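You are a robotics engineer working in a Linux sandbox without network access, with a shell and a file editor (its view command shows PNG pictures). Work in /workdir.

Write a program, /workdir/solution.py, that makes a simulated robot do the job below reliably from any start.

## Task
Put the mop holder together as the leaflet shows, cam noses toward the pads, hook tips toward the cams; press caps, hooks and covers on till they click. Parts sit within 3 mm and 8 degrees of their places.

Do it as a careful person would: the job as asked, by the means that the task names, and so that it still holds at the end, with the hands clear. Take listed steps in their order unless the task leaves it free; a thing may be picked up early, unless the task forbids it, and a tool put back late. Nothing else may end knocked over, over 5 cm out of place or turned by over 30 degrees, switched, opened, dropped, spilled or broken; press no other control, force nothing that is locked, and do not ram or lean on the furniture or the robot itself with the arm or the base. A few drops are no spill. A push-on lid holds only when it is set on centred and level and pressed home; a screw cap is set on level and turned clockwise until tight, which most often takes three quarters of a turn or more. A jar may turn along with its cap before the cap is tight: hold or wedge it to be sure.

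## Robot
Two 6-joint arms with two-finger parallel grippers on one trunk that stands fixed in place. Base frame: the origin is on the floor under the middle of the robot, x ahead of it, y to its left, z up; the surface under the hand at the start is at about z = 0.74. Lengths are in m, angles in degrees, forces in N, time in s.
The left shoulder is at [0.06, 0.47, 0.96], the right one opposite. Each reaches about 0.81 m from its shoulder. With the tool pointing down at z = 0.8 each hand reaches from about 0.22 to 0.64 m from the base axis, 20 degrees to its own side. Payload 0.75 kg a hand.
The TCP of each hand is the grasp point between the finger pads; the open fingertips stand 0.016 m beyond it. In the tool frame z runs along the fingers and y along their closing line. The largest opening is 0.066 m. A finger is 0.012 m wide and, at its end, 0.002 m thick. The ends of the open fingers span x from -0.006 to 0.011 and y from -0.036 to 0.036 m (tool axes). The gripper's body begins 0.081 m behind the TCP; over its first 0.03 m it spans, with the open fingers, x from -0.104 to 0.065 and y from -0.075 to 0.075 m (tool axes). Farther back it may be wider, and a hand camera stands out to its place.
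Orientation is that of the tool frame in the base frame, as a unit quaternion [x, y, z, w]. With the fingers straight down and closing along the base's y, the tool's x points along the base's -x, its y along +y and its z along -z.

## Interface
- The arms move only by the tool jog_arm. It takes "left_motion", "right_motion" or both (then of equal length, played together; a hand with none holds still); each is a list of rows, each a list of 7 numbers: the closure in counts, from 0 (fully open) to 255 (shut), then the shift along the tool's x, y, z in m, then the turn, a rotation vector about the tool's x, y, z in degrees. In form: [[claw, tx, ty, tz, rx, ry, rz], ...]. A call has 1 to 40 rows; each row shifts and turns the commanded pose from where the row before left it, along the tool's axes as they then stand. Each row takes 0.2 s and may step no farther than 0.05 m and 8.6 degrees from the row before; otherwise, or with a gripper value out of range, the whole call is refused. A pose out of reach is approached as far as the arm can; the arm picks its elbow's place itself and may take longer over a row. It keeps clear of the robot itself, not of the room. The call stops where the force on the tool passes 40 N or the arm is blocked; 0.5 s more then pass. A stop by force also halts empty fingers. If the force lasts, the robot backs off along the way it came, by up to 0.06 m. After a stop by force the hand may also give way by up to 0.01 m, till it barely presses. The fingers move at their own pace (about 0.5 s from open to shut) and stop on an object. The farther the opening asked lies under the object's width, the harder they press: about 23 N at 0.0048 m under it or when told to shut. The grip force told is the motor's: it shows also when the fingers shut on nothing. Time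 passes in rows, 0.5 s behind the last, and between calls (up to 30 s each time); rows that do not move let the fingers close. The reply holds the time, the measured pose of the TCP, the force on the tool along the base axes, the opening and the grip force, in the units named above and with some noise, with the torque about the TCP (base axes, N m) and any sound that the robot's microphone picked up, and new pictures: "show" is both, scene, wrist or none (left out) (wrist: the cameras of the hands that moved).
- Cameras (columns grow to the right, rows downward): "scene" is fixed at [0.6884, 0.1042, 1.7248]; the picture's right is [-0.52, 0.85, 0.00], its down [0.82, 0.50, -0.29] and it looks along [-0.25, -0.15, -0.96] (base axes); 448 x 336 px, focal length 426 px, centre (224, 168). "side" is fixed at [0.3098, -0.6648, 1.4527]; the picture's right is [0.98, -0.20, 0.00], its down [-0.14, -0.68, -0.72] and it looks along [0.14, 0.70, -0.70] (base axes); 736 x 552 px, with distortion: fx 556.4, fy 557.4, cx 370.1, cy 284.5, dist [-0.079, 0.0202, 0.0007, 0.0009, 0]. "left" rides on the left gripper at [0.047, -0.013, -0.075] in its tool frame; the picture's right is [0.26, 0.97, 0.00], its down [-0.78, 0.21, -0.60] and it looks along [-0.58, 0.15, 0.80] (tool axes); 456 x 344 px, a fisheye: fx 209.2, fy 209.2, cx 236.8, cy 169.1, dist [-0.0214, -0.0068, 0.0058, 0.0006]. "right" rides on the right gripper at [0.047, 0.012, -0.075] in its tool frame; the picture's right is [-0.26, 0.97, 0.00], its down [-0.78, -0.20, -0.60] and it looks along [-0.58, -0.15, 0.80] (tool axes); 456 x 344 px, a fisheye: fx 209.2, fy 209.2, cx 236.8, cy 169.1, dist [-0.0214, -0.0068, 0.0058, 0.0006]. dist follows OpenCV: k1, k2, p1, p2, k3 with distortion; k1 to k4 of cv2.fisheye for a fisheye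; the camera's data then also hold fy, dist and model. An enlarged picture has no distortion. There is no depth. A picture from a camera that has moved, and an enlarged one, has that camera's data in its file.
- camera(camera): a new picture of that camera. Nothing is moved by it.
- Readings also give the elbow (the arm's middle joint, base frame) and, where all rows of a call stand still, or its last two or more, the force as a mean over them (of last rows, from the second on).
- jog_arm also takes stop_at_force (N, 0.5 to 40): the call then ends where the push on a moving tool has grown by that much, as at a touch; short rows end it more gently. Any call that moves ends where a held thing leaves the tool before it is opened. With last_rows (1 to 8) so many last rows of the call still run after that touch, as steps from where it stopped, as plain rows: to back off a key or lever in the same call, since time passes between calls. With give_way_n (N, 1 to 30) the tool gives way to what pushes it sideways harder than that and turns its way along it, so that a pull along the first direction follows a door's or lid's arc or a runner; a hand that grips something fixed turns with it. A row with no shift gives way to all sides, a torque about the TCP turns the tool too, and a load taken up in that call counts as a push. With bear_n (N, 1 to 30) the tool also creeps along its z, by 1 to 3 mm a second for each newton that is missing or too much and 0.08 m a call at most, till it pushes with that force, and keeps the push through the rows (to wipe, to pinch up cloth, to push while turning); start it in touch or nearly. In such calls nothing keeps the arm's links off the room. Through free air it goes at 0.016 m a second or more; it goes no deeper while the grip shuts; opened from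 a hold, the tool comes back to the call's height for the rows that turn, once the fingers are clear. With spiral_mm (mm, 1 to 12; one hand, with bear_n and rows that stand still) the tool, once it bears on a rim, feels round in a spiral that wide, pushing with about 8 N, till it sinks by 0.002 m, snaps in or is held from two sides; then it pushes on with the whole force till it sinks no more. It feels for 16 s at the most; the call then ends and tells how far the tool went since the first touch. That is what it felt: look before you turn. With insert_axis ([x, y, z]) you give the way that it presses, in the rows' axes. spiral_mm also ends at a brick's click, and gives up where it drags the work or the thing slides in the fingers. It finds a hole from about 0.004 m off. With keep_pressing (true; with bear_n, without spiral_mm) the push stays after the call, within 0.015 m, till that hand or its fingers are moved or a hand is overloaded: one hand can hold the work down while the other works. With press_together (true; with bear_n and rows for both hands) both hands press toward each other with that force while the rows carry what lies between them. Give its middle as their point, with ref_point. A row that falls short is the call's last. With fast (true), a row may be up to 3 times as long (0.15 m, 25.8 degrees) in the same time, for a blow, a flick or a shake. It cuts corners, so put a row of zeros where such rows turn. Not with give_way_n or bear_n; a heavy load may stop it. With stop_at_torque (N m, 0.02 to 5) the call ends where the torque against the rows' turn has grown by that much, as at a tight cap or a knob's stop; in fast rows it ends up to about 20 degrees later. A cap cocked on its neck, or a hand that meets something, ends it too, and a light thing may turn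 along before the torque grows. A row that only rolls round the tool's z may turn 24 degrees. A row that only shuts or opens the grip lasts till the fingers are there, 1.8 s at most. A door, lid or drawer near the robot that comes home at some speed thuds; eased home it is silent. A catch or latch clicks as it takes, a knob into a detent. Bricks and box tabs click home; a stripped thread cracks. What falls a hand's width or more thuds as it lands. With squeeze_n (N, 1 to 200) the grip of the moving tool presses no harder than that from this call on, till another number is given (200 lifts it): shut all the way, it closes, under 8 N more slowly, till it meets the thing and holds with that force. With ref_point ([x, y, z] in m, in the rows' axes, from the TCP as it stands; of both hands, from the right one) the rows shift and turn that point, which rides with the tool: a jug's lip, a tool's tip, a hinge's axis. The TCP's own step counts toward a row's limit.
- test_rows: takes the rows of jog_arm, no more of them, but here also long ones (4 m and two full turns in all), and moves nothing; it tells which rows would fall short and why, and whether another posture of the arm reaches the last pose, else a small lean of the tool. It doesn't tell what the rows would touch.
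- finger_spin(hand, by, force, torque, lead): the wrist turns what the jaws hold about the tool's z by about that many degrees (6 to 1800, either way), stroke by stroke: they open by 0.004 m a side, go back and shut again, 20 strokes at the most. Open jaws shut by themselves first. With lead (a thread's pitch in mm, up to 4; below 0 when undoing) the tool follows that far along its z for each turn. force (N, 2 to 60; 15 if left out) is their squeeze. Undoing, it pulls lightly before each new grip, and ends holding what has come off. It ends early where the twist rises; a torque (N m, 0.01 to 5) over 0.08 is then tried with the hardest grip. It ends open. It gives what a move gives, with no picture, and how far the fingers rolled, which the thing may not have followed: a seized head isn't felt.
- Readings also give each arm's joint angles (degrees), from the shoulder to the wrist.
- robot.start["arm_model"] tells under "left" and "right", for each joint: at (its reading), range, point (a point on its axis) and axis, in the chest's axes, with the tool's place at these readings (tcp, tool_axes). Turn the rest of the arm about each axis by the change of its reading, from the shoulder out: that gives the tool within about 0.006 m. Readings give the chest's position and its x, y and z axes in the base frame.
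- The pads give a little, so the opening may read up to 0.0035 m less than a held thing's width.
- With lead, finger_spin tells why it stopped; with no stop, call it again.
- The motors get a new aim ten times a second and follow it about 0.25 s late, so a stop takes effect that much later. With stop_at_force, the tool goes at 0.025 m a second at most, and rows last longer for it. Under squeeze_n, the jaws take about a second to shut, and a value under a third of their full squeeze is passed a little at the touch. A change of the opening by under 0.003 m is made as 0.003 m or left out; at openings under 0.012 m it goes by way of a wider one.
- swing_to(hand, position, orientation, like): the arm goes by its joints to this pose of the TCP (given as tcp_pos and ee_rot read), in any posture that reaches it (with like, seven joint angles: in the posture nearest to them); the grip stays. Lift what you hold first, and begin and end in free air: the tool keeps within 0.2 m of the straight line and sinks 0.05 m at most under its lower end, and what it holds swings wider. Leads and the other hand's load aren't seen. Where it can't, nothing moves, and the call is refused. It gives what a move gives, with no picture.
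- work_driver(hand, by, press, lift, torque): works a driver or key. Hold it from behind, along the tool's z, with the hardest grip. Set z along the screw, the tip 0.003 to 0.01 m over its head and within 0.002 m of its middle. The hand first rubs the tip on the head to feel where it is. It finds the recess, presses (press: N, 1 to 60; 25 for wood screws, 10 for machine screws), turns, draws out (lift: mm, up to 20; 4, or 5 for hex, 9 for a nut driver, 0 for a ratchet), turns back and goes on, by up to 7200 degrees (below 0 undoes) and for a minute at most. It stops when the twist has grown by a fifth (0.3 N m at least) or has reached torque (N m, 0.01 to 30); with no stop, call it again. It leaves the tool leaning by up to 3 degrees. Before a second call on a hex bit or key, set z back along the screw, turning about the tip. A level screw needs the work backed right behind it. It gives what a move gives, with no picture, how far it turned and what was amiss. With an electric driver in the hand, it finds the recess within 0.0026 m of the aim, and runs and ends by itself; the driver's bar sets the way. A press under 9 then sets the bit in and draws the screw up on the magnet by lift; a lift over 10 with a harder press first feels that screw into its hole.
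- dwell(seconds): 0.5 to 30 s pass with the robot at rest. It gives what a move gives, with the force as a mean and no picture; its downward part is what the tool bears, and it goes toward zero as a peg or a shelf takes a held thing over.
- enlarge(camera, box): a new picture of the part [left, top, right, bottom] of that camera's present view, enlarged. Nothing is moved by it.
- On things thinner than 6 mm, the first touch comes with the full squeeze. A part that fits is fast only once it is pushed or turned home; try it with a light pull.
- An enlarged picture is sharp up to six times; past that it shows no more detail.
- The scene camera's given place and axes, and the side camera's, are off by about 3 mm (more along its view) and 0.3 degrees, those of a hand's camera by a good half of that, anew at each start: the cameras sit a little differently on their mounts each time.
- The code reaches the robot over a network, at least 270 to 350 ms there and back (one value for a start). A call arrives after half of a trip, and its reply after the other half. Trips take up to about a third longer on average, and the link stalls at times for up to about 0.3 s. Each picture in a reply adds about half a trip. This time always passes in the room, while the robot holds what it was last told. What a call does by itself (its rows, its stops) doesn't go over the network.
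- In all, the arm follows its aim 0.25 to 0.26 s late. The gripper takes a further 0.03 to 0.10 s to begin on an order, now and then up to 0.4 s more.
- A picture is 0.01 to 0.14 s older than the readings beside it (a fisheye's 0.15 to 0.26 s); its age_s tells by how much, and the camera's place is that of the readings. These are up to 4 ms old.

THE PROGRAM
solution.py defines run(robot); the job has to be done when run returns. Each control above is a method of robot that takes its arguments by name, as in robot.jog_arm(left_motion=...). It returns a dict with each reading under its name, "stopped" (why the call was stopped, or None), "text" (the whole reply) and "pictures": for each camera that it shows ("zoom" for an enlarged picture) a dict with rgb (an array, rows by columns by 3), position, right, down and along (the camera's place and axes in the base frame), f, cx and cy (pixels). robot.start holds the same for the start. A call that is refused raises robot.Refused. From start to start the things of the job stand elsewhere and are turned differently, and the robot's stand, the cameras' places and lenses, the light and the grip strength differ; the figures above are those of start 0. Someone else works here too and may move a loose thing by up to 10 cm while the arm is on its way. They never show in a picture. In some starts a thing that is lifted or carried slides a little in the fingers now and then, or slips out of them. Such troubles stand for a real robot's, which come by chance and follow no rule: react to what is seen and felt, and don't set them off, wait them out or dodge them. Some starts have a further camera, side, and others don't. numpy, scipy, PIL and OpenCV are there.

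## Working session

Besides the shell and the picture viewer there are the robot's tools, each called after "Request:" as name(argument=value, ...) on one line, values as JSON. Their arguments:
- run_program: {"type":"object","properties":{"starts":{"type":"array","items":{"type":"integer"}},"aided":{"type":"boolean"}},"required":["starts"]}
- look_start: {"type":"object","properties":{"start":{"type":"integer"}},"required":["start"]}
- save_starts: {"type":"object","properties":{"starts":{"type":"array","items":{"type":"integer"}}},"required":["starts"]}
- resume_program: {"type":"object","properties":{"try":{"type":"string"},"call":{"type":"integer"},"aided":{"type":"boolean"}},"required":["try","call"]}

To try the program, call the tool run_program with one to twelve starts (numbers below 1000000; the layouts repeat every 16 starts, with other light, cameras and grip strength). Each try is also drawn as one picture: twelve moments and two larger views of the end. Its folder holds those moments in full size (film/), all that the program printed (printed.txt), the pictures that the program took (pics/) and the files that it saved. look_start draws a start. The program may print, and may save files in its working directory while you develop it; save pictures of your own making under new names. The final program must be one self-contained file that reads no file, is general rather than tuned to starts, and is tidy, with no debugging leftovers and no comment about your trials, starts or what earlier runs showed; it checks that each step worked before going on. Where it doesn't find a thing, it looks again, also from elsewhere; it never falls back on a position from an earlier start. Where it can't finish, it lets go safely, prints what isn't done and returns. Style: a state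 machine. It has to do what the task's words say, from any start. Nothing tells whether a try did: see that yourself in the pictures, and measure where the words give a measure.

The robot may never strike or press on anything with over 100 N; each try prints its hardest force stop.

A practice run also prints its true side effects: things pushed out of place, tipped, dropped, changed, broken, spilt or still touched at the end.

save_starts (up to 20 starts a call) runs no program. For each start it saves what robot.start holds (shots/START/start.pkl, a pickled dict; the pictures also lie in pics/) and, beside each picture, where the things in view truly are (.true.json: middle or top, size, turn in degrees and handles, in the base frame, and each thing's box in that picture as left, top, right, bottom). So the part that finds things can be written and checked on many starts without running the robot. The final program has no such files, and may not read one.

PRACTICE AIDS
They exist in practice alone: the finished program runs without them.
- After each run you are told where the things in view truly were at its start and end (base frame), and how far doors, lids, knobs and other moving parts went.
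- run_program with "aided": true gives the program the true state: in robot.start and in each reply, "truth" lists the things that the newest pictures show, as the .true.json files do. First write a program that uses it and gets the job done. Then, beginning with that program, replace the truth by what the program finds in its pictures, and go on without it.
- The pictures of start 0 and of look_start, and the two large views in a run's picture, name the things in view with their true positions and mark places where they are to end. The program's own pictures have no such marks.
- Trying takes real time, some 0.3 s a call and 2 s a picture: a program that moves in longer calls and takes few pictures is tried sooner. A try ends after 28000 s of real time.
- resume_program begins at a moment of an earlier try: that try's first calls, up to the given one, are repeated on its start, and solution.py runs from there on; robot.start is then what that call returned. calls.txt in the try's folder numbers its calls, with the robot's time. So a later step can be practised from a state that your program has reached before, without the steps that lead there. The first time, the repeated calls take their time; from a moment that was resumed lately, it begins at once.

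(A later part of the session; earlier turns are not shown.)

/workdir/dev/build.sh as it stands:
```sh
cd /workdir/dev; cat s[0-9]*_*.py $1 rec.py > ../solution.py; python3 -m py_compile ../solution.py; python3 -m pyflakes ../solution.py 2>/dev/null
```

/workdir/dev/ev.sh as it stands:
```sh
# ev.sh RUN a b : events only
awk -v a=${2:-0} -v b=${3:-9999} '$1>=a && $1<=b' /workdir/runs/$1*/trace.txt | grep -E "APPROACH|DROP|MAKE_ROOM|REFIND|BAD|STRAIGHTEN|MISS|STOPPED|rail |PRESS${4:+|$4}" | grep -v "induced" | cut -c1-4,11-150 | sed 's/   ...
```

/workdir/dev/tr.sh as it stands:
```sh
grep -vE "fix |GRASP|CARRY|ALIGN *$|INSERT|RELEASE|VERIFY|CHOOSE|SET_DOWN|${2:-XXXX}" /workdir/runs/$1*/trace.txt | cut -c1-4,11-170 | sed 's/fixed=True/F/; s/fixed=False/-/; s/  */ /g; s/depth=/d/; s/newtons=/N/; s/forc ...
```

```bash
cd /workdir/dev && cat s80_job.py
```

```text
# ---------------------------------------------------------------------------
# What is known of the work: the rail, its seats and the loose parts
# ---------------------------------------------------------------------------

@dataclass(eq=False)
class Seat:
    kind: Kind
    T: np.ndarray
    filled: bool = False    # a part has been seen to sit right on it
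    sure: bool = False      # and it has clicked home or, for a pad, has been seen from aside
    presses: int = 0
    straightenings: int = 0
    setbacks: int = 0
    askew: Sighting = None  # its part, where that was last seen not to sit right

    @property
    def done(self):
        return self.filled and (self.sure or self.kind is CAM)

    @property
    def pending(self):
        """Whether there is more to try; a part that sits right but won't click doesn't hold up the rest."""
        return not self.done and not (self.filled and self.presses >= MOST_PRESSES)

    def hypotheses(self):
        """How a part may sit on it, as (pose, covariance) pairs: home first, then stuck on its way."""
        stuck = [(shifted(self.T, height * MM * UP), spread((1.5, 1.5, 2.5), (6, 6, 7)))
                 for height in np.arange(4, self.kind.guided + 7, 6)]
        if self.kind is PAD:
            stuck[:1] = [(self.T @ pose(rot("x", tilt), np.array([0, tilt / 5, 5]) * MM), spread((0.4, 1, 1), (3, 1, 1)))
                         for tilt in (-18, 0, 18)]
        return [(self.T, spread((0.5, 0.5, 1), (1, 1, 6 if self.kind is CAM else 1.5))), *stuck]

    def admits(self, T):
        """Whether a part could be at this pose without sinking into the seat."""
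        return apply(inv(self.T) @ T, self.kind.shape.points)[:, 2].min() > -1.5 * MM

    def misfit(self, T):
        """How far a part is from sitting right: sideways and upward in mm, its tilt and turn in degrees."""
        local = inv(self.T) @ T
        period = 360 / len(self.kind.turns)
        turn = (heading(local) + period / 2) % period - period / 2
        return np.abs([np.linalg.norm(local[:2, 3]) / MM, local[2, 3] / MM, angle_between(local[:3, 2], UP), turn])

    def holds(self, T):
        return np.all(self.misfit(T) < self.kind.slack)

    def guides(self, T):
        """Whether a part has entered this seat, so that it need only be set straight."""
        return np.all(self.misfit(T)[:3] < (5.5, self.kind.entry - 3, 25))

    def carries(self, T):
        """Whether a part is on this seat at all, however badly."""
        return np.all(self.misfit(T)[:3] < (11, self.kind.entry, 25))


class Work:
    def __init__(self, rail):
        self.bench = self.rail = rail   # the bench's frame is that of the rail within its brackets
        self.seats = [Seat(kind, self.at(*place, kind.level)) for kind in KINDS for place in kind.places]
        self.cam_under = dict(zip(self.seats_of(CAP), self.seats_of(CAM)))
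        self.loose = []

    def at(self, x, y, z):
        """The bench's frame, moved to a point of it that is given in mm."""
        return self.bench @ pose(p=np.array([x, y, z]) * MM)

    def move_rail(self, T):
        for seat in self.seats:
            seat.T = T @ inv(self.rail) @ seat.T
        self.rail = T

    def seated(self, but=None):
        return [(seat.kind.shape, seat.T) for seat in self.seats if seat.filled and seat is not but]

    def bodies(self, *but):
        return self.seated() + [(part.kind.shape, part.T) for part in self.loose if part not in but]

    def terrain(self, *but):
        return Terrain(self.bench, [(RAIL, self.rail), *self.bodies(*but)])

    def terrain_at_turn_of(self, part):
        """The terrain when the part is the last of its kind to be fitted."""
        earlier = KINDS[:KINDS.index(part.kind) + 1]
        fitted = [(seat.kind.shape, seat.T) for seat in self.seats if seat.kind in earlier]
        waiting = [(other.kind.shape, other.T) for other in self.loose if other.kind not in earlier]
        return Terrain(self.bench, [(RAIL, self.rail), *fitted, *waiting])

    def seats_of(self, kind):
        return [seat for seat in self.seats if seat.kind is kind]

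    def is_capped(self, seat):
        return any(cap.filled and cam is seat for cap, cam in self.cam_under.items())

    def free_seats(self, kind):
        return [seat for seat in self.seats_of(kind) if not seat.filled]

    def missing(self, kinds=KINDS):
        return any(sum(part.kind is kind for part in self.loose) < len(self.free_seats(kind)) for kind in kinds)

    def parts_for(self, seat):
        """The loose parts that may go to a seat; one that is on a seat already stays with that."""
        parts = [part for part in self.loose if part.kind is seat.kind]
        own = [part for part in parts if seat.carries(part.T)]
        if own or self.is_capped(seat):
            return own
        return [part for part in parts if not any(other.carries(part.T) for other in self.free_seats(seat.kind))]

    def observe(self, scene):
        """Brings the loose parts and the free seats up to date with a picture; returns the fresh sightings."""
        fresh = []
        for kind in filter(self.free_seats, KINDS):
            expected = [guess for seat in self.free_seats(kind) for guess in seat.hypotheses()]
            if kind is HOOK:
                expected += [(self.at(*hole, level), spread(2.5, lean))
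                             for hole in STAND_HOLES for level, lean in ((3, 1.5), (6, 10))]
            fresh += scene.find(kind, [guess for guess in expected if scene.faces(guess[0])], self.seated())
        self.loose = [part for part in self.loose if not scene.lacks(part.kind, part.T)]
        fresh = [part for part in fresh if not any(part.is_shade_of(other) for other in fresh + self.loose)]
        for part in fresh:
            twins = [old for old in self.loose if old not in fresh and old.is_near(part)]
            if all(part.merit > old.merit - 0.05 for old in twins):
                self.loose = [old for old in self.loose if old not in twins]
                holding = [seat for seat in self.free_seats(part.kind) if seat.holds(part.T)]
                if holding:
                    holding[0].filled = True
                else:
                    self.loose.append(part)
        trace('saw', parts=[(p.kind.name, *(apply(inv(self.rail), p.centre) / MM).round().astype(int).tolist()) for p in fresh])
        return fresh

    def review(self, seat, scene):
        """Checks a filled seat in a picture. A part that doesn't sit right counts as loose again."""
        if seat.sure and not scene.lacks(seat.kind, seat.T):
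            return
        home, *stuck = (scene.examine(seat.kind, *guess, self.seated(but=seat)) for guess in seat.hypotheses())
        rivals = [sighting for sighting in stuck if seat.admits(sighting.T) and sighting.merit > home.merit + 0.06]
        seen = max(rivals, key=lambda sighting: sighting.merit, default=home)
        trace('review', kind=seat.kind.name, seen=seen, scene=scene, misfit=seat.misfit(seen.T), rival=max(s.merit for s in stuck) - home.merit)
        if not (seen.sound and seat.holds(seen.T)):
            seat.filled = seat.sure = False
            seat.setbacks += 1
            seat.askew = seen if seen.sound and scene.located else None
            self.loose.append(seen)
            trace('BAD SEAT', kind=seat.kind.name)


# ---------------------------------------------------------------------------
# The job, as a state machine: each state is a method that returns the next one
# ---------------------------------------------------------------------------

PARKED = np.array([-15.0, -12, 95, 0, 95, -15])
SURVEYING = np.array([59.0, 15, 67, 0, 98, 47])
HOVER = 50 * MM
# Places for a hand's camera over its own half of the board, in the bench's frame.
RAIL_LOOKOUTS = [(130, -140, 300), (100, -160, 220), (160, -190, 260)]
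LOOKOUTS = [(130, -135, 300), (310, -135, 300)]
FURTHER_LOOKOUTS = [(20, -40, 200), (200, -40, 200), (370, -40, 200), (340, -250, 220), (120, -250, 220)]
# With the fingers pointing at the rail, the camera sees it past a held part.
POINTING_LOOKOUTS = [(80, 0, 0, 260), (110, 0, 0, 150), (60, 50, 0, 300), (60, -50, 0, 300)]
MOST_SETBACKS, MOST_MISSES, MOST_STRAIGHTENINGS, MOST_PRESSES, MOST_STATES = 10, 6, 4, 5, 1000
HARDEST_PRESS = 34


class Assembly:
    def __init__(self, robot):
        self.robot = robot
        self.arms = [Arm(robot, "left"), Arm(robot, "right")]
        self.arm = None         # the one at work; the other is parked
        self.work = None
        self.steps_done = 0     # of the leaflet
        self.inspected = False      # since there was last something to do
        self.rail_checked = False   # since it was last touched
        self.seat = self.part = self.plan = None
        self.held = None        # the part's pose in the hand, as last seen
        self.misses = 0         # of the seat, with the present grasp

    def run(self):
        state = self.find_rail
        for _ in range(MOST_STATES):
            state = self.step(state)
            if state is None:
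                break
        self.finish()

    def step(self, state):
        try:
            return state()
        except (Interrupted, self.robot.Refused) as stop:
            trace('STOPPED', why=str(stop))
            return self.recover

    # --- helpers ---

    def use(self, arm):
        if self.arm not in (None, arm):
            self.travel(self.arm.calibration.hand(PARKED))
        self.arm = arm
        return arm

    def arms_in_turn(self):
        """Both arms, the one at work first, each with the sign of its half of the rail."""
        arms = sorted(self.arms, key=lambda arm: arm is not self.arm)
        return [(arm, np.sign(apply(inv(self.work.bench), arm.chain.shoulder)[0])) for arm in arms]

    def look_at(self, point, half=100):
        """A scene from the hand's camera. Where it shows the rail, the hand is located by that."""
        view, work = self.arm.look(point, half), self.work
        located = fix_hand(self.arm, view, work.rail, [(BENCH, work.bench), *work.bodies()], self.load())
        return Scene(view, work.rail, work.bench, self.arm.bodies(), located)

    def travel(self, target):
        """Takes the hand to a pose, with its part or else with open fingers."""
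        if self.held is None:
            self.arm.claw = 0
        load = [] if self.held is None else apply(self.held, surface_points(self.part.kind.shape, 6 * MM))
        self.arm.travel(target, self.work.terrain(), load)

    def go_to_lookout(self, arm, x, y, height, short=0):
        """Takes a hand to a point of the bench's frame, or so far short of it, leaning as its reach needs."""
        self.use(arm)
        point = self.work.at(x, y, height)[:3, 3]
        leans = Rotation.from_rotvec(np.arange(0, 50, 5)[:, None] * DEG * arm.chain.lean_axis(point))
        R = leans.as_matrix() @ rot("z", 12 * arm.chain.signs[0]) @ rot("y", 180)
        hands = pose(R, point - short * MM * R[..., 2])
        self.travel(hands[posture_cost(arm.calibration, hands).argmin()])

    def look_from(self, arm, x, y, height):
        self.go_to_lookout(arm, x, y, height)
        return self.look_at(self.work.at(x - 10 * np.sign(x), y + 90, 0)[:3, 3], 103)

    def doubts_rail(self, scene):
        return not (scene.located or self.rail_checked)

    def follow_rail(self):
        """Measures the rail anew in the hand camera's whole view; tells whether it was found, lying flat."""
        work, view = self.work, self.arm.look()
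        rough, fitted = spot_rail(view), [(shape, inv(work.rail) @ T) for shape, T in work.seated()]
        if rough is None:
            return False
        rail = measure_rail(view, rough, spread(6, (4, 1, 2)), self.arm.bodies() + self.load(), fitted)
        if rail is None or angle_between(rail[:3, 2], UP) > 7:
            return False
        trace('rail', change=to_twist(inv(work.rail) @ rail))
        work.move_rail(rail)
        for arm in self.arms:
            arm.calibration.loosen(base=spread(2, 0.2))
        return True

    def load(self):
        return [] if self.held is None else [(self.part.kind.shape, self.arm.hand @ self.held)]

    def has_part(self):
        return self.held is not None and self.arm.gap > 3 * MM

    def look_at_held(self):
        return self.look_at(apply(self.arm.hand @ self.held, self.part.kind.shape.centre / 2))

    def measure_held(self, scene):
        """Measures how the part sits in the fingers; tells whether it could be made out."""
        arm, kind = self.arm, self.part.kind
        expected, A = arm.hand @ inv(self.plan.grasp), adjoint(self.plan.grasp @ pose(p=PINCH))
        steady, slid = (A @ doubt @ A.T for doubt in (spread((1.5, 0.35, 1.5), 1.5), spread((5, 0.6, 5), (4, 18, 4))))

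        def rating(sighting):
            way = apply(sighting.T, kind.shape.points) - apply(expected, kind.shape.points)
            return sighting.merit - 0.009 * np.linalg.norm(way, axis=1).max() / MM

        seen = max((scene.examine(kind, expected, doubt, self.work.seated(), trials=trials)
                    for doubt, trials in ((steady, 900), (slid / 5, 2000), (slid, 4000))), key=rating)
        if seen.sound:
            T, surprise = seen.weighed_against(expected, steady)
            if surprise > 14:
                T = seen.weighed_against(expected, slid)[0]
                self.plan.grasp = inv(T) @ arm.hand
            self.held = inv(arm.hand) @ T
        trace('held', seen=seen, scene=scene, change=to_twist(inv(expected) @ arm.hand @ self.held), fixed=scene.located, chi=seen.weighed_against(expected, steady)[1])
        return seen.sound

    def let_go(self):
        arm = self.arm
        arm.set_gap(self.work.terrain().widest_gap(arm.side, shifted(arm.hand, 2 * MM * UP), self.plan.span))
        self.held = None
        self.rail_checked = False
        arm.rise(HOVER)

    def planner(self, seat, *lifted):
        return Planner(self.arms, self.work.terrain(*lifted), seat.kind, seat.T)

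    def replan(self, to_seat):
        """Finds the held part another goal; at worst it goes back to where it lay."""
        self.plan.grasp = inv(self.held)
        plan = self.planner(self.seat).from_hand(self.plan, to_seat)
        self.plan = plan or replace(self.plan, goal=self.part.T, final=False)
        self.seat.setbacks += 1
        return self.carry

    def plan_aside(self, part):
        """Plans to set a part down on a bare patch of the board; tells whether that can be done."""
        for seat in self.work.free_seats(part.kind):
            plan = self.planner(seat, part).from_table(part.T, fewest_moves=2)
            if plan:
                self.plan, self.part, self.seat = plan, part, seat
                return True
        return False

    def gets_cut_off(self, part):
        """Whether a part lies behind the rail so that those fitted before it would be in the hand's way."""
        seats = self.work.free_seats(part.kind)
        if not seats or seats[0].setbacks > 2 or apply(inv(self.work.rail), part.centre)[1] < RAIL.points[:, 1].max():
< truncated lines 313-328 >
...   for arm in self.arms:
            arm.calibration.loosen(base=spread((20, 20, 8), (0.5, 0.5, 2.5)))
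        for arm in self.arms:
            arm.follow(SURVEYING[None])
            rail = locate_rail(self.robot, arm.side, spread((6, 6, 12), (4, 4, 2)))
            arm.follow(PARKED[None])
            if rail is not None:
                self.work = Work(shifted(rail, (BOARD_LEVEL - rail[2, 3]) * UP))
                return self.calibrate
        return None

    def calibrate(self):
        """Locates each hand and its camera by the rail, and takes stock of the parts."""
        for arm, way in reversed(self.arms_in_turn()):
            middle = self.work.at(way * 120, 0, 0)[:3, 3]
            self.go_to_lookout(arm, way * 130, -140, 300)
            arm.set_gap(25 * MM)
            fix_mount(arm, arm.look(apply(arm.hand, PINCH), 80))
            for x, y, height in RAIL_LOOKOUTS:
                self.go_to_lookout(arm, way * x, y, height)
                scene = self.look_at(middle)
                if scene.located:
                    break
            else:
                return None
            balance_white(arm, scene.view, self.work.rail)
            self.go_to_lookout(arm, way * 130, -30, 110)
            self.look_at(middle)
            for x, y, height in LOOKOUTS:
                self.work.observe(self.look_from(arm, way * x, y, height))
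        return self.choose

    def refind_rail(self):
        """The rail wasn't seen in its place: looks from elsewhere, and follows it if it has been moved."""
        self.seat.setbacks += 1
        arms = self.arms_in_turn()[:1 if self.has_part() else 2]
        for (arm, way), (x, *rest) in itertools.product(arms, POINTING_LOOKOUTS):
            self.go_to_lookout(arm, way * x, *rest)
            if self.look_at(self.work.at(way * x, 0, 0)[:3, 3]).located or self.follow_rail():
                self.rail_checked = True
                return self.replan(to_seat=True) if self.has_part() else self.inspect
        return None

    def search(self):
        """Looks for lost parts from ever more places."""
        self.seat.setbacks += 1
        for lookouts in (LOOKOUTS, FURTHER_LOOKOUTS):
            for (arm, way), (x, y, height) in itertools.product(self.arms_in_turn(), lookouts):
                if self.work.missing(KINDS if lookouts is LOOKOUTS else [self.seat.kind]):
                    self.work.observe(self.look_from(arm, way * x, y, height))
        if self.work.missing([self.seat.kind]):
            self.seat.setbacks += 3
        return self.choose

    def choose(self):
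        """Takes up the first step of the leaflet that isn't done, with the seat that is hardest to reach."""
        kinds = itertools.chain(*LEAFLET_STEPS[:self.steps_done + 1])
        seats = next(filter(None, ([seat for seat in self.work.seats_of(kind) if seat.pending] for kind in kinds)), [])
        if not seats:
            return self.next_step if self.inspected else self.inspect
        self.inspected = False
        if any(seat.setbacks > MOST_SETBACKS for seat in seats):
            return None
        for self.seat in (seat for seat in seats if seat.filled):
            return self.press if self.seat.kind.clicks else self.verify
        if any(self.gets_cut_off(part) and self.plan_aside(part) for part in self.work.loose):
            return self.approach
        terrains, options = functools.lru_cache(None)(self.work.terrain), []
        for seat in seats:
            plans = [(Planner(self.arms, terrains(part), seat.kind, seat.T).from_table(part.T), part, seat)
                     for part in self.work.parts_for(seat)]
            options += sorted((option for option in plans if option[0]), key=lambda option: option[0].cost)[:1]
        if not options:
            self.seat = seats[0]
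            return self.make_room
        self.plan, self.part, self.seat = max(options, key=lambda option: (option[2] is self.seat, option[0].cost))
        return self.approach

    def next_step(self):
        self.steps_done += 1
        return self.choose if self.steps_done < len(LEAFLET_STEPS) else None

    def make_room(self):
        """No part can be taken for the seat: sets one aside, or another that crowds it, or else looks anew."""
        work, seat = self.work, self.seat
        wanted = work.parts_for(seat)
        seat.setbacks += 1
        for self.part in [] if work.is_capped(seat) else wanted:
            self.plan = self.planner(seat, self.part).makeshift(self.part.T)
            if self.plan:
                return self.approach
        for part, other in itertools.product(wanted, work.loose):
            if other not in wanted and np.linalg.norm(part.centre - other.centre) < 70 * MM:
                if np.isfinite(self.planner(seat, part, other).pickup_cost(part.T)) and self.plan_aside(other):
                    return self.approach
        work.loose = [part for part in work.loose if part not in wanted]
        return self.search

    def approach(self):
        """Hovers over the part and looks whether it lies as it was thought to."""
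        arm, before = self.use(self.plan.arm), self.part
        self.travel(shifted(before.T @ self.plan.grasp, HOVER * UP))
        scene = self.look_at(before.centre, 80)
        if before is self.seat.askew and not scene.lacks(before.kind, before.T):
            self.seat.askew = None
            return self.grasp
        self.work.loose.remove(before)
        near = [part for part in self.work.observe(scene) if part.is_near(before) and part in self.work.loose]
        if not near:
            arm.failures.append(before.T @ self.plan.grasp)
            return self.search if self.work.missing([before.kind]) else self.choose
        self.part = near[0]
        alike = self.part.T @ pose(rot("z", before.kind.turns))
        changes = sizes(to_twist(inv(before.T) @ alike)) / (MM, DEG)
        self.part.T = alike[changes[:, 1].argmin()]
        trace('hover', seen=self.part, scene=scene, change=to_twist(inv(before.T) @ self.part.T), fixed=scene.located)
        has_room = self.work.terrain(self.part).openings(arm.side, self.part.T @ self.plan.grasp, self.plan.span)
        if has_room and np.all(changes[changes[:, 1].argmin()] < (10, 12)):
            return self.grasp
        self.seat.setbacks += 1
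        return self.choose

    def grasp(self):
        arm, part, plan = self.arm, self.part, self.plan
        target = part.T @ plan.grasp
        arm.set_gap(self.work.terrain(part).widest_gap(arm.side, target, plan.span))
        stages = descent(apply(part.T, part.kind.shape.points)[:, 2].max() - apply(target, PINCH)[2] + 10 * MM, 4)
        arm.poise(target, PINCH, stages)
        arm.ease(target, PINCH, stages)
        trace('at', error=to_twist(inv(target) @ arm.hand))
        if np.linalg.norm(apply(arm.hand, PINCH) - apply(target, PINCH)) < 4 * MM:
            arm.set_gap(0)
            trace('grip', gap=arm.gap, width=plan.width)
            if -5.5 * MM < arm.gap - plan.width < 3.5 * MM:
                self.work.loose.remove(part)
                self.held, self.misses = inv(plan.grasp), 0
                in_place = self.seat.guides(part.T) and self.seat.straightenings < MOST_STRAIGHTENINGS
                return self.straighten if in_place or self.work.is_capped(self.seat) else self.lift
        arm.failures.append(target)
        return self.recover

    def straighten(self):
        """Sets a part right that has entered its seat already. Drawing it out could lift the rail with it."""
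        arm, seat, clicks = self.arm, self.seat, self.arm.clicks
        alike = seat.T @ pose(rot("z", seat.kind.turns))
        goal = alike[(alike[:, :3, 0] @ self.part.T[:3, 0]).argmax()]
        seat.straightenings += 1
        target, points = goal @ inv(self.part.T) @ arm.hand, seat.kind.shape.points
        high_side = (apply(self.part.T, points) - apply(goal, points))[:, 2].max()
        for share in (1, 0.8, 0, 0):
            arm.line_to(shifted(target, share * max(high_side - 2 * MM, 0) * UP))
        seat.sure = seat.kind.clicks and arm.clicks > clicks
        return self.release

    def lift(self):
        self.arm.rise(22 * MM)
        if not self.has_part():
            return self.recover
        self.measure_held(self.look_at_held())
        return self.carry

    def carry(self):
        above = (self.part.kind.entry * self.plan.final + 20) * MM
        self.travel(shifted(self.plan.goal, above * UP) @ inv(self.held))
        return self.check_hold

    def check_hold(self):
        """Over the goal: is the part still in the fingers, and so that it can go there?"""
        arm, plan = self.arm, self.plan
        if not self.has_part():
            return self.recover
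        scene, cam = self.look_at_held(), self.work.cam_under.get(self.seat)
        seen = self.measure_held(scene)
        if not plan.final:
            return self.set_down
        if self.doubts_rail(scene):
            return self.refind_rail
        if cam and scene.lacks(CAM, cam.T):
            cam.filled = False
            return self.replan(to_seat=False)
        if not seen or self.misses >= MOST_MISSES or self.seat.setbacks > MOST_SETBACKS:
            arm.failures.append(plan.goal @ plan.grasp)
            return self.replan(to_seat=False)
        hand = shifted(plan.goal, 1.5 * MM * UP) @ inv(self.held)
        if self.work.terrain().openings(arm.side, hand, plan.span) and within_limits(arm.calibration.joints(hand), -2):
            return self.insert
        return self.replan(to_seat=True)

    def set_down(self):
        arm, kind, goal = self.arm, self.part.kind, self.plan.goal
        target, centre = shifted(goal, -MM * UP) @ inv(self.held), apply(self.held, kind.shape.centre)
        arm.poise(target, centre, descent(10 * MM, 3))
        arm.ease(target, centre, descent(10 * MM, 3))
        trace('down', error=to_twist(inv(goal) @ arm.hand @ self.held))
        self.let_go()
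        self.part.T = goal
        self.work.loose.append(self.part)
        return self.choose

    def insert(self):
        """Eases the part onto its seat and pushes it down. Where it catches, it is lifted for another go."""
        arm, kind, goal = self.arm, self.part.kind, self.plan.goal
        aside = rot("z", 120 * self.misses)[:, 0] * 0.6 * MM * (self.misses > 1)
        guided = goal @ pose(p=kind.guided * MM * UP + aside)
        stages, clicks = descent(max(kind.entry - kind.guided + 7, 16) * MM, 7), arm.clicks
        arm.poise(guided @ inv(self.held), self.held[:3, 3], stages)
        self.measure_held(self.look_at_held())
        arm.ease(guided @ inv(self.held), self.held[:3, 3], stages)
        trace('in', error=to_twist(inv(guided) @ arm.hand @ self.held))
        height = (arm.hand @ self.held)[2, 3] - goal[2, 3]
        if height < (kind.guided + 3.5) * MM:
            height = arm.push_down(self.held[:3, 3], height, kind.push)
        self.seat.sure = kind.clicks and arm.clicks > clicks
        if height < 4 * MM or self.seat.sure:
            return self.release
        self.misses += 1
        trace('MISS')
        arm.rise((kind.entry + 18) * MM - height)
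        return self.check_hold

    def release(self):
        self.let_go()
        self.seat.filled = True
        return self.verify

    def verify(self):
        """Looks whether the part sits right; at a pad from aside, since its edge doesn't show a tilt."""
        seat = self.seat
        if seat.kind is PAD:
            x = apply(inv(self.work.bench), seat.T[:3, 3])[0] / MM
            arm, way = next((arm, way) for arm, way in self.arms_in_turn() if way * x > -100)
            self.go_to_lookout(arm, x + way * 85, 40, 22, 95)
        else:
            self.arm.set_gap(MAX_GAP)
        scene = self.look_at(apply(seat.T, seat.kind.shape.centre))
        if self.doubts_rail(scene):
            return self.refind_rail
        self.work.review(seat, scene)
        seat.sure |= seat.kind is PAD and seat.filled
        return self.choose

    def press(self):
        """Presses a part that is on its seat with the shut fingers till it clicks."""
        seat = self.seat
        top = apply(seat.T, seat.kind.shape.points[:, 2].max() * UP)
        planned = plan_press(self.arms, self.work.terrain(), top)
        if not planned:
            return None
        arm, target = self.use(planned[0]), shifted(planned[1], 2 * MM * UP)
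        self.travel(shifted(target, 25 * MM * UP))
        if self.doubts_rail(self.look_at(top)):
            return self.refind_rail
        arm.set_gap(0)
        clicks = arm.clicks
        seat.presses += 1
        arm.poise(target, TIPS, descent(10 * MM, 4))
        arm.ease(target, TIPS, descent(10 * MM, 4))
        arm.push_down(TIPS, apply(arm.hand, TIPS)[2] - top[2], HARDEST_PRESS)
        arm.rise(35 * MM)
        seat.sure = arm.clicks > clicks
        self.rail_checked = False
        return self.verify

    def inspect(self):
        """Looks over all that is on the rail before the leaflet's next step, and at the end."""
        for arm, way in self.arms_in_turn():
            self.go_to_lookout(arm, way * 85, -135, 170)
            scene = self.look_at(apply(self.work.rail, np.array([way * 85, 0, 20]) * MM))
            if self.doubts_rail(scene):
                return self.refind_rail
            for seat in self.work.seats:
                if seat.filled and way * apply(inv(self.work.rail), seat.T[:3, 3])[0] > 0:
                    self.work.review(seat, scene)
        self.inspected = True
        return self.choose

    def recover(self):
        """After a stop, a missed grasp or a lost part: gets clear and looks how things stand."""
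        arm = self.arm
        if self.seat is None:
            return None
        if self.has_part():
            self.misses += 2
            return self.lift
        self.held = None
        arm.set_gap(arm.gap + 10 * MM)
        arm.line_to(shifted(arm.hand, HOVER * UP))
        arm.set_gap(MAX_GAP)
        self.work.observe(self.look_at(np.r_[arm.hand[:2, 3], self.work.bench[2, 3]], 103))
        return self.search

    def finish(self):
        """Puts down what is still held, takes the hands clear and tells what isn't done."""
        with contextlib.suppress(Interrupted, self.robot.Refused):
            if self.has_part():
                self.replan(to_seat=False)
                self.carry()
                self.set_down()
        with contextlib.suppress(Interrupted, self.robot.Refused):
            self.use(None)
        if self.work is None:
            print("Not done: the rail wasn't found.")
            return
        for seat in self.work.seats:
            if not seat.done:
                fault = "hasn't clicked home" if seat.filled and seat.kind.clicks else "isn't in place"
                print(f"Not done: the {seat.kind.name} at {seat.T[:2, 3].round(3).tolist()} {fault}.")


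def run(robot):
    Assembly(robot).run()
```

```bash
cd /workdir/dev && sh build.sh && cat ev.sh && sh ev.sh 027_start178 320 600 | cut -c1-230 | head -90
```

```text
(no output)
```

```bash
cd /workdir/dev && sed -n 310,332p s80_job.py; cat faults2.py; cat rec.py
```

```text
        """Whether a part lies behind the rail so that those fitted before it would be in the hand's way."""
        seats = self.work.free_seats(part.kind)
        if not seats or seats[0].setbacks > 2 or apply(inv(self.work.rail), part.centre)[1] < RAIL.points[:, 1].max():
            return False
        return Planner(self.arms, self.work.terrain_at_turn_of(part), part.kind, seats[0].T).pickup_cost(part.T) > 8

    # --- states ---

    def find_rail(self):
        """Finds the rail with a fixed camera, else with a hand's camera, which tells its place only roughly."""
        for arm in self.arms:
            arm.line_to(arm.chain.tool(PARKED), ROW_SHIFT)
        fixed_cameras = [name for name in ("scene", "side") if name in self.robot.start["pictures"]]
        for camera in fixed_cameras * 2:
            rail = locate_rail(self.robot, camera, spread(6, (0.3, 0.3, 1.5)))
            if rail is not None:
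                self.work = Work(rail)
                return self.calibrate
        for arm in self.arms:
            arm.calibration.loosen(base=spread((20, 20, 8), (0.5, 0.5, 2.5)))
        for arm in self.arms:
            arm.follow(SURVEYING[None])
            rail = locate_rail(self.robot, arm.side, spread((6, 6, 12), (4, 4, 2)))

# ---- development only: lets a part go beside its seat now and then ----
_FAULT = dict(n=0, rng=np.random.default_rng())
def _insert_badly(self, _insert=Assembly.insert):
    kind, rng = self.part.kind, _FAULT['rng']
    if rng.random() > (0.7 if kind is PAD else 0.4 if kind is COVER else 0) or _FAULT['n'] >= 5 or self.seat.setbacks > 1: return _insert(self)
    _FAULT['n'] += 1; arm, goal = self.arm, self.plan.goal
    aside = np.array([0, rng.choice([-1, 1]) * rng.uniform(2.5, 4), 0]) * MM
    trace('DROP fault', kind=kind.name)
    if kind is CAM:
        self.plan.goal = goal @ pose(rot('z', rng.choice([-1, 1]) * rng.uniform(7, 20))); return _insert(self)
    at = goal @ pose(p=(kind.entry + 0.5) * MM * UP + aside); stages = descent(12 * MM, 4)
    arm.poise(at @ inv(self.held), self.held[:3, 3], stages); arm.ease(at @ inv(self.held), self.held[:3, 3], stages)
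    return self.release
_insert_badly.__name__ = 'insert'
Assembly.insert = _insert_badly
_locate_rail = locate_rail
def locate_rail(robot, camera, covariance):
    if camera in ('scene', 'side'): return None
    T = _locate_rail(robot, camera, covariance); trace('rail by hand', camera=camera, T=None if T is None else np.r_[T[:3, 3] * 1000, heading(T)]); return T


# ---- development recorder ----
import pickle as _pickle, time as _time, traceback as _tb
_LOG = []
_STATE = dict(call=0, pic=0, clock=0.0, truth=None)
def note(tag, **kw):
    import copy
    _LOG.append(dict(tag=tag, call=_STATE['call'], **copy.deepcopy(kw)))
class _Recorder:
    def __init__(s, robot):
        s._r = robot; s.start = robot.start; s.Refused = robot.Refused
        _LOG.append(dict(tag='start', call=0, r=s._strip(robot.start)))
    def _strip(s, r):
        o = {k: v for k, v in r.items() if k != 'pictures'}
        o['pictures'] = {c: {a: (b if a != 'rgb' else cv2.imencode('.webp', np.ascontiguousarray(b), [cv2.IMWRITE_WEBP_QUALITY, 101])[1] if False else cv2.imencode('.png', np.ascontiguousarray(b))[1]) for a, b in p.items()} for c, p in (r.get('pictures') or {}).items()}
        return o
    def __getattr__(s, name):
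        f = getattr(s._r, name)
        def g(**kw):
            r = f(**kw); _STATE['call'] += 1; _STATE['clock'] = r.get('clock', _STATE['clock'])
            if r.get('stopped') or r.get('heard'): say('    HEARD %s STOP %s' % (r.get('heard'), r.get('stopped')))
            if r.get('truth'): _STATE['truth'] = r['truth']
            _LOG.append(dict(tag='call', call=_STATE['call'], name=name, kw=kw, r=s._strip(r)))
            return r
        return g
_run = run
def run(robot):
    try: _run(_Recorder(robot))
    except Exception: _tb.print_exc(); print(_tb.format_exc())
    finally: _pickle.dump(_LOG, open('log.pkl', 'wb'))
_OUT = []
def _fmt(k, v):
    if k in ('change', 'error'): return '%s=[%s]' % (k[:3], ' '.join('%.1f' % x for x in v * np.repeat([1000, 1 / DEG], 3)))
    if k in ('gap', 'width', 'depth', 'height'): return '%s=%.1f' % (k, v * 1000)
    if k == 'seen': return 'o%.2f s%.2f v%.2f' % (v.overlap, v.support, v.shown)
    if isinstance(v, np.ndarray): return '%s=[%s]' % (k, ' '.join('%.1f' % x for x in v.ravel()))
    if isinstance(v, float): return '%s=%.2f' % (k, v)
    return '%s=%s' % (k, v)
def say(text):
    with open('trace.txt', 'a') as f: f.write('%4d %4.0fs %s\n' % (_STATE['call'], _STATE['clock'], text))
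def trace(tag, scene=None, **kw):
    say('    ' + tag + ' ' + ' '.join(_fmt(k, v) for k, v in kw.items()))
    if scene is not None and kw.get('seen') is not None:
        note('seen', what=tag, kind=kw['seen'].kind.name, T=kw['seen'].T)
if 'Assembly' in globals():
    _step = Assembly.step
    def _step2(s, state):
        extra = ''
        if state.__name__ == 'approach':
            p = s.plan; H0 = s.part.T @ p.grasp; H = p.goal @ p.grasp
            tl = lambda H: np.degrees(np.arctan2(-H[2, 0], -H[2, 2]))
            extra = '%s at %s -> %s %s c%.1f w%.0f tilt %.0f>%.0f q%s' % (s.part.kind.name, (apply(inv(s.work.rail), s.part.centre) * 1000).round(), '%.0f' % (apply(inv(s.work.rail), s.seat.T[:3, 3])[0] * 1000) + ('' if p.final else ' STOPOVER'), p.arm.side, p.cost, p.width * 1000, tl(H0), tl(H), p.arm.calibration.joints(H).round())
        say(state.__name__.upper() + ' ' + extra)
        return _step(s, state)
    Assembly.step = _step2
    _look_at = Assembly.look_at
    def _look2(s, *a, **k):
        h0 = s.arm.hand; d = s.arm.calibration.doubt(s.arm.joints)
        sc = _look_at(s, *a, **k)
        note('look', side=s.arm.side, joints=s.arm.joints, hand0=h0, doubt=d, hand=s.arm.hand, mount=s.arm.mount, white=s.arm.white, gap=s.arm.gap, rail=s.work.rail, held=s.held, kind=s.part and s.part.kind.name,
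             loose=[(p.kind.name, p.T) for p in s.work.loose], seated=[(p.kind.name, p.T) for p in s.work.seats if p.filled])
        say('      fix ' + _fmt('change', to_twist(inv(h0) @ s.arm.hand))) if np.abs(h0 - s.arm.hand).max() > 0 else None
        return sc
    Assembly.look_at = _look2
import io as _io, base64 as _b64, zlib as _zlib
def _snapshot(job, state):
    class P(_pickle.Pickler):
        def persistent_id(s, o):
            if isinstance(o, Kind): return ('global', o.name.upper())
            if isinstance(o, type) and globals().get(o.__name__) is o and o.__name__ != 'Rotation': return ('global', o.__name__)
            if o is job.robot: return ('robot', None)
            if isinstance(o, np.ndarray) and o.size > 20000: return ('none', None)
    f = _io.BytesIO(); P(f).dump((job, state)); return _b64.b64encode(_zlib.compress(f.getvalue())).decode()
def _restore(text, robot):
    class Un(_pickle.Unpickler):
        def persistent_load(s, p): return globals()[p[1]] if p[0] == 'global' else robot if p[0] == 'robot' else None
    return Un(_io.BytesIO(_zlib.decompress(_b64.b64decode(text)))).load()
if 'Assembly' in globals():
    def _step3(s, state):
        _LOG.append(dict(tag='snap', call=_STATE['call'], state=state.__name__, text=_snapshot(s, state.__name__)))
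        return _step2(s, state)
    Assembly.step = _step3
```

```bash
cd /workdir/dev; sh build.sh; grep -c _FAULT ../solution.py; cat ev.sh; cat tw.sh; sh tw.sh 027_start178 320 600 | cut -c1-200 | grep -v "fix cha" | head -130
```

```text
0
# ev.sh RUN a b : events only
awk -v a=${2:-0} -v b=${3:-9999} '$1>=a && $1<=b' /workdir/runs/$1*/trace.txt | grep -E "APPROACH|DROP|MAKE_ROOM|REFIND|BAD|STRAIGHTEN|MISS|STOPPED|rail |PRESS${4:+|$4}" | grep -v "induced" | cut -c1-4,11-150 | sed 's/  */ /g; s/\. / /g; s/\.\]/]/g; s/ q\[.*//; s/APPROACH/A/; s/STOPOVER/S/; s/kind=//; s/ at / /' | awk '{k=$0; sub(/^ *[0-9]+ /,"",k); if(k==p){n++} else {if(n)printf "(x%d)",n+1; n=0; printf "|%s", $0}; p=k} END{if(n)printf "(x%d)",n+1; print ""}'
# tw.sh RUN a b : compact trace window
sh /workdir/dev/tr.sh $1 "CHECK_HOLD|LIFT${4:+|$4}" | awk -v a=$2 -v b=$3 '$1>=a && $1<=b' | cut -c1-130 | sed 's/ 0.0 0.0 0.0\]/]/' | awk '/ease/{printf "%s ", substr($0, index($0,"e[")+1); next} {print}'
[-0.6 0.0 0] [-0.2 -0.7 -1.1] [0.9 0.3 0.9]  323 at e[-0.2 0.2 -0.1 -0.4 0 0.5]
 324 grip g10.6 width=12.0
 327 held o0.91 s0.86 v0.76 c[0.0 0.3 0.2 0.1 0.2 0.1] F chi=0.22
 330 held o0.93 s0.86 v0.75 c[0 0.4 0.2 0.2 0.2 0.0] F chi=0.31
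 330 DROP fault kind=pad
[0.1 0.1 -0.1] [0.9 -0.1 0.2] [-0.3 0.0 -0.1] [-0.8 0.5 -0.2]  343 review kind=pad o0.85 s0.95 v0.96 misfit=[2.9 4.4 16.4 0.9] rival=0.35
 343 BAD SEAT kind=pad
 343 APPROACH pad at [-67 15 26.] -> -67 left c19.4 w12 tilt 44>60 q[ 54 64 56 -73 45 104.]
[-0.3 1.1 -0.5] [0.2 0.2 -0.8] [-0.5 0.4 1.2] [-0.2 0.7 0.5]  354 at e[-0.1 0.6 0.1 -0.2 -0.1 -0.1]
 355 grip g10.6 width=12.0
 355 STRAIGHTEN 
 365 review kind=pad o0.83 s0.77 v0.85 misfit=[0.1 0.1 0.6 0.1] rival=0.01
 365 APPROACH pad at [ 203 -184 14.] -> 33 right c7.8 w12 tilt 24>25 q[ 40 60 47 -17 56 54.]
 371 saw parts=[('pad', 205, -182, 16)]
 371 hover o0.97 s0.89 v0.99 c[0.2 -1.8 1.3 0.9 -1.3 0.6] -
[-0.2 -0.6 0.1] [0.6 -0.3 0] [-1.3 -0.4 -0.4] [0.6 -0.5 -0.5]  378 at e[-0.5 0.6 -0.6 0.0 0.1 0.1]
 379 grip g10.6 width=12.0
 382 held o0.98 s0.73 v0.60 c[0.5 0.8 -1.3 0.4 -1.7 -0.3] - chi=4.14
 386 held o0.90 s0.81 v0.73 c[0.3 0.6 -1.1 0.3 -1.1 -0.1] F chi=1.87
 386 DROP fault kind=pad
[-0.1 -0.8 0.7] [0.2 0.1 0] [-0.3 0.5 0.4] [0.7 -0.2 -0.6]  399 review kind=pad o0.90 s0.88 v0.93 misfit=[5.4 5.7 18.1 0.8] rival=0.22
 399 BAD SEAT kind=pad
 399 APPROACH pad at [33 15 27.] -> 33 right c8.5 w12 tilt 43>25 q[ 40 60 47 -17 55 54.]
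[0.5 -1.2 0.2] [-0.2 1.1 0.2] [0.3 0.6 -0.8] [0.9 0.7 -0.1]  409 at e[-0.2 -0.3 -0.2 -0.4 -0.1 -0.3]
 410 grip g10.6 width=12.0
 410 STRAIGHTEN 
 421 review kind=pad o0.90 s0.88 v0.96 misfit=[5.2 5.9 18.2 0.5] rival=0.26
 421 BAD SEAT kind=pad
 421 APPROACH pad at [33 15 27.] -> 33 right c8.5 w12 tilt 43>25 q[ 40 60 47 -17 56 54.]
[1.3 -0.5 -0.1] [0.9 -0.8 0.6] [-0.2 -1.0 -0.6] [0.3 -0.1 0.7]  431 at e[-0.1 0.7 -0.7 0.1 -0.7 -0.1]
 432 grip g10.6 width=12.0
 432 STRAIGHTEN 
 442 review kind=pad o0.89 s0.90 v0.95 misfit=[5.1 5.7 18.7 0.9] rival=0.23
 442 BAD SEAT kind=pad
 442 APPROACH pad at [33 15 27.] -> 33 right c8.5 w12 tilt 44>25 q[ 40 60 48 -17 55 54.]
[-0.2 -0.6 -0.6] [-0.3 0.4 -0.5] [-0.3 -0.2 1.3] [0.4 1.0 0.6]  453 at e[-1.3 1.3 -0.1 -0.2 0.1 -0.3]
 454 grip g10.6 width=12.0
 454 STRAIGHTEN 
 464 review kind=pad o0.91 s0.89 v0.96 misfit=[3.9 5.7 18.3 0.1] rival=0.27
 464 BAD SEAT kind=pad
 464 APPROACH pad at [33 13 27.] -> 33 right c8.5 w12 tilt 43>25 q[ 40 60 48 -16 55 54.]
[0.2 -0.7 -2.4] [-1.0 -0.9 0.4] [-0.4 -0.5 -0.4] [0.3 0 0.2]  474 at e[0.5 0.9 0 0.0 -0.3 0.1]
 475 grip g10.6 width=12.0
 475 STRAIGHTEN 
 485 review kind=pad o0.91 s0.92 v0.96 misfit=[4.8 5.9 17.9 0.4] rival=0.29
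 485 BAD SEAT kind=pad
 485 APPROACH pad at [33 14 27.] -> 33 right c8.5 w12 tilt 43>25 q[ 40 60 47 -17 55 54.]
[0.5 -0.9 -0.6] [0.1 -1.1 0.1] [-0.2 -0.6 -0.5] [-0.1 0.6 0.4]  495 at e[-1.1 0.3 -0.3 0.2 -0.4 -0.2]
 496 grip g10.6 width=12.0
 499 held o0.90 s0.80 v0.69 c[-0.1 -0.5 -1.8 0 -0.1 -0.3] F chi=2.49
 503 held o0.93 s0.79 v0.72 c[-0.1 -0.7 -1.1 0.7 0 -0.5] F chi=1.77
 506 held o0.87 s0.76 v0.74 c[0 -0.7 -1.1 0.8 -0.3 -0.4] F chi=1.80
[-1.1 0.3 -3.7] [-0.7 -0.9 -0.7] [-0.7 0.3 -1.6] [-0.1 -0.3 -0.6] [0.1 0.8 -0.1] [-0.5 -0.3 -0.6] [-0.6 -0.5 -1.3]  513 in e[-0.7 0.7 3.6 0.8 0.6 -0.3]
 513 MISS 
 516 held o0.83 s0.79 v0.74 c[0 -0.6 -1.1 0.9 -0.3 -0.3] F chi=1.87
 519 held o0.88 s0.78 v0.74 c[0.0 -0.6 -1.1 0.8 -0.4 -0.3] F chi=1.80
[-0.7 -1.5 -3.6] [-0.4 -1.6 -2.1] [-0.1 -0.2 -1.1] [-0.6 0.3 0.4] [-0.3 0.1 -0.4] [0.7 -0.6 -0.1] [-0.3 -0.5 0.6]  526 in e[-0.3 0.2 -0.5 0.5 0.2 0.1]
 527 push N4 height=-0.3 f[3.8 3.1 8.6]
 534 review kind=pad o0.85 s1.00 v0.87 misfit=[0.2 0.1 0.1 0.0] rival=01
 534 APPROACH pad at [ -93 -143 6.] -> 133 right c11.5 w36 tilt 55>-35 q[15 54 64 43 58 90.]
 537 saw parts=[('pad', -94, -143, 6), ('cap', -366, -123, 7), ('cap', -408, 41, 6), ('cap', -260, 24, 6), ('cover', -235, 125, 7)
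 537 hover o0.98 s0.88 v0.99 c[-0.3 0.0 -1.6 0.0 0.4 -0.1] F
[0.9 1.4 1.9] [-1.4 -0.3 -0.2] [-2.0 1.1 0.8] [-1.0 1.4 -1.0]  544 at e[0.4 -0.6 -0.6 -0.3 -0.4 0.1]
 545 grip g33.7 width=36.0
 548 held o0.89 s0.78 v0.80 c[-0.1 -0.1 -1.1 -0.3 0.0 0] F chi=1.13
 552 held o0.95 s0.81 v0.87 c[0.9 -0.1 -11.5 0 4.0 0.1] F chi=39.28
 556 held o0.85 s0.85 v0.88 c[0.3 0.0 -1.1 0.0 0.2 0.0] F chi=1.22
[0.9 -1.7 1.8] [-0.4 -0.8 0.6] [-0.5 -0.2 0.1] [-1.1 1.2 0.2] [-0.3 0.4 0.5] [-0.1 -0.3 -0.7] [-0.2 0.2 -0.1]  563 in e[-0.3 0.6 -0.3 -0.3 0.3 -0.1]
 564 push N4 height=-1.7 f[-6.8 -2.6 10.4]
 571 review kind=pad o0.88 s0.55 v0.97 misfit=[0.9 6.9 10.0 6.8] rival=0.35
 571 BAD SEAT kind=pad
 571 APPROACH pad at [130 13 29.] -> 133 right c5.9 w36 tilt 5>15 q[ 22 57 52 19 67 -69.]
[-1.5 0.3 0.6] [-0.2 0.2 0.1] [0.2 0.0 0.3] [-0.1 -0.3 -0.3]  582 at e[-0.3 -0.5 -0.5 0.0 0.1 0.2]
 583 grip g32.8 width=36.0
 583 STRAIGHTEN 
 584 HEARD None STOP stopped in row 2 (right hand): the held thing left the tool; the commanded pose is now the measured one
 584 STOPPED why=stopped in row 2 (right hand): the held thing left the tool; the commanded pose is now the measured one
 584 RECOVER 
 588 saw parts=[('pad', 115, 28, 22)]
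 588 SEARCH 
 588 MAKE_ROOM 
 588 SEARCH 
 592 saw parts=[('pad', 116, 27, 24), ('hook', 301, -96, 34), ('hook', 240, -96, 36), ('hook', 180, -95, 33), ('cover', 72, -126, 
 592 MAKE_ROOM 
 592 SEARCH 
 595 saw parts=[('pad', 116, 26, 24), ('hook', 301, -96, 34), ('hook', 241, -96, 33), ('hook', 180, -96, 33), ('cover', 71, -126, 
 595 MAKE_ROOM 
 595 SEARCH 
 598 saw parts=[('pad', 116, 27, 24), ('hook', 301, -96, 34), ('hook', 240, -96, 33), ('hook', 180, -96, 33), ('cover', 71, -126, 
 598 MAKE_ROOM 
 598 APPROACH pad at [116 27 24.] -> 133 STOPOVER right c9.6 w28 tilt 38>50 q[ 41 55 74 75 40 -103.]
```

```bash
cd /workdir/dev; cat show.py; python3 show.py 027_start178 548 552 556 571 575 588; grep -n "" /workdir/runs/027_start178*/trace.txt | awk -F: '{print $2}' | awk '$1>=552 && $1<=590' | cut -c1-170
```

```text
from lib import *
def scenes(run):
    L=readlog(run);P={c:p for c,_,p in pics(L)};out={}
    for e in L:
        if e['tag']=='look':
            v=View(P[e['call']],e['white']);v.T=e['hand']@e['mount'];e['view']=v;e['seen']=[];out[e['call']]=e
            e['hb']=[(finger_shape(e['gap']),e['hand']),(palm_shape(e['gap']),e['hand'])]
            K={k.name:k for k in KINDS};e['sb']=[(K[n].shape,T) for n,T in e['seated']];e['K']=K.get(e['kind'])
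        if e['tag']=='seen' and e['call'] in out: out[e['call']]['seen'].append(({k.name:k for k in KINDS}[e['kind']],e['T'],e['what']))
    return out
if __name__=='__main__':
    S=scenes(sys.argv[1]);ims=[];half=int(os.environ.get('H',110));size=int(os.environ.get('S',280))
    for c in map(int,sys.argv[2:]):
        e=S[c];v=e['view']
        if os.environ.get('G'): v.rgb=255*(v.rgb/255)**0.6
        if e['seen']: k,T,_=e['seen'][0];ims.append(crop(v,[(k.shape,T) for k,T,_ in e['seen']],apply(T,k.shape.centre),half,size,e['hb']+[(RAIL,e['rail']),(BENCH,e['rail'])]))
        else: ims.append(cv2.resize(np.clip(v.rgb,0,255).astype(np.uint8),(size,size),interpolation=cv2.INTER_AREA))
        cv2.putText(ims[-1],str(c),(3,14),0,.5,(255,255,0))
    n=min(4,len(ims));ims+=[0*ims[0]]*(-len(ims)%n)
    cv2.imwrite('/tmp/a.png',np.vstack([np.hstack(ims[i:i+n]) for i in range(0,len(ims),n)])[...,::-1])
 552  826s       fix cha=[-1.0 0.4 -1.1 -0.2 -0.2 0.3]
 552  826s     held o0.95 s0.81 v0.87 cha=[0.9 -0.1 -11.5 -0.0 4.0 0.1] fixed=True chi=39.28
 552  826s INSERT 
 556  831s       fix cha=[-0.0 -0.1 -0.0 -0.0 -0.0 -0.0]
 556  831s     held o0.85 s0.85 v0.88 cha=[0.3 0.0 -1.1 0.0 0.2 0.0] fixed=True chi=1.22
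 556  831s     ease err=[0.9 -1.7 1.8 0.0 0.0 0.0]
 557  833s     ease err=[-0.4 -0.8 0.6 0.0 0.0 0.0]
 558  834s     ease err=[-0.5 -0.2 0.1 0.0 0.0 0.0]
 559  835s     ease err=[-1.1 1.2 0.2 0.0 0.0 0.0]
 560  836s     ease err=[-0.3 0.4 0.5 0.0 0.0 0.0]
 561  838s     ease err=[-0.1 -0.3 -0.7 0.0 0.0 0.0]
 562  838s     ease err=[-0.2 0.2 -0.1 0.0 0.0 0.0]
 563  840s     in err=[-0.3 0.6 -0.3 -0.3 0.3 -0.1]
 564  841s     push newtons=4 height=-1.7 force=[-6.8 -2.6 10.4]
 565  842s RELEASE 
 568  847s VERIFY 
 571  854s       fix cha=[0.4 -0.4 0.3 0.2 0.1 -0.1]
 571  854s     review kind=pad o0.88 s0.55 v0.97 misfit=[0.9 6.9 10.0 6.8] rival=0.35
 571  854s     BAD SEAT kind=pad
 571  854s CHOOSE 
 571  854s APPROACH pad at [130.  13.  29.] -> 133 right c5.9 w36 tilt 5>15 q[ 22.  57.  52.  19.  67. -69.]
 574  859s       fix cha=[-0.1 0.1 -0.5 -0.0 -0.0 -0.0]
 574  859s GRASP 
 578  864s     ease err=[-1.5 0.3 0.6 0.0 0.0 0.0]
 579  865s     ease err=[-0.2 0.2 0.1 0.0 0.0 0.0]
 580  866s     ease err=[0.2 0.0 0.3 0.0 0.0 0.0]
 581  867s     ease err=[-0.1 -0.3 -0.3 0.0 0.0 0.0]
 582  868s     at err=[-0.3 -0.5 -0.5 0.0 0.1 0.2]
 583  870s     grip gap=32.8 width=36.0
 583  870s STRAIGHTEN 
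 584  871s     HEARD None STOP stopped in row 2 (right hand)
 584  871s     STOPPED why=stopped in row 2 (right hand)
 584  871s RECOVER 
 588  875s       fix cha=[0.7 0.2 -0.0 0.0 0.1 -0.0]
 588  875s     saw parts=[('pad', 115, 28, 22)]
 588  875s SEARCH 
 588  875s CHOOSE 
 588  875s MAKE_ROOM 
 588  875s SEARCH Traceback (most recent call last):
  File "/workdir/dev/show.py", line 14, in <module>
    e=S[c];v=e['view']
      ~^^^
KeyError: 575
```

View /tmp/a.png

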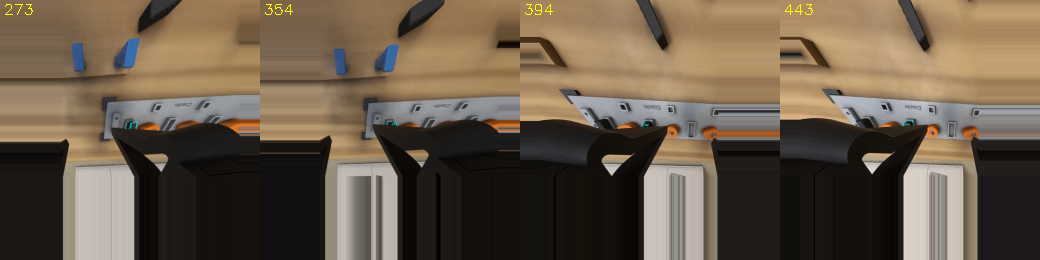

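```bash
cd /workdir/dev; S=330 python3 show.py 027_start178 537 548 552 556 571 574 588
```

```text
(no output)
```

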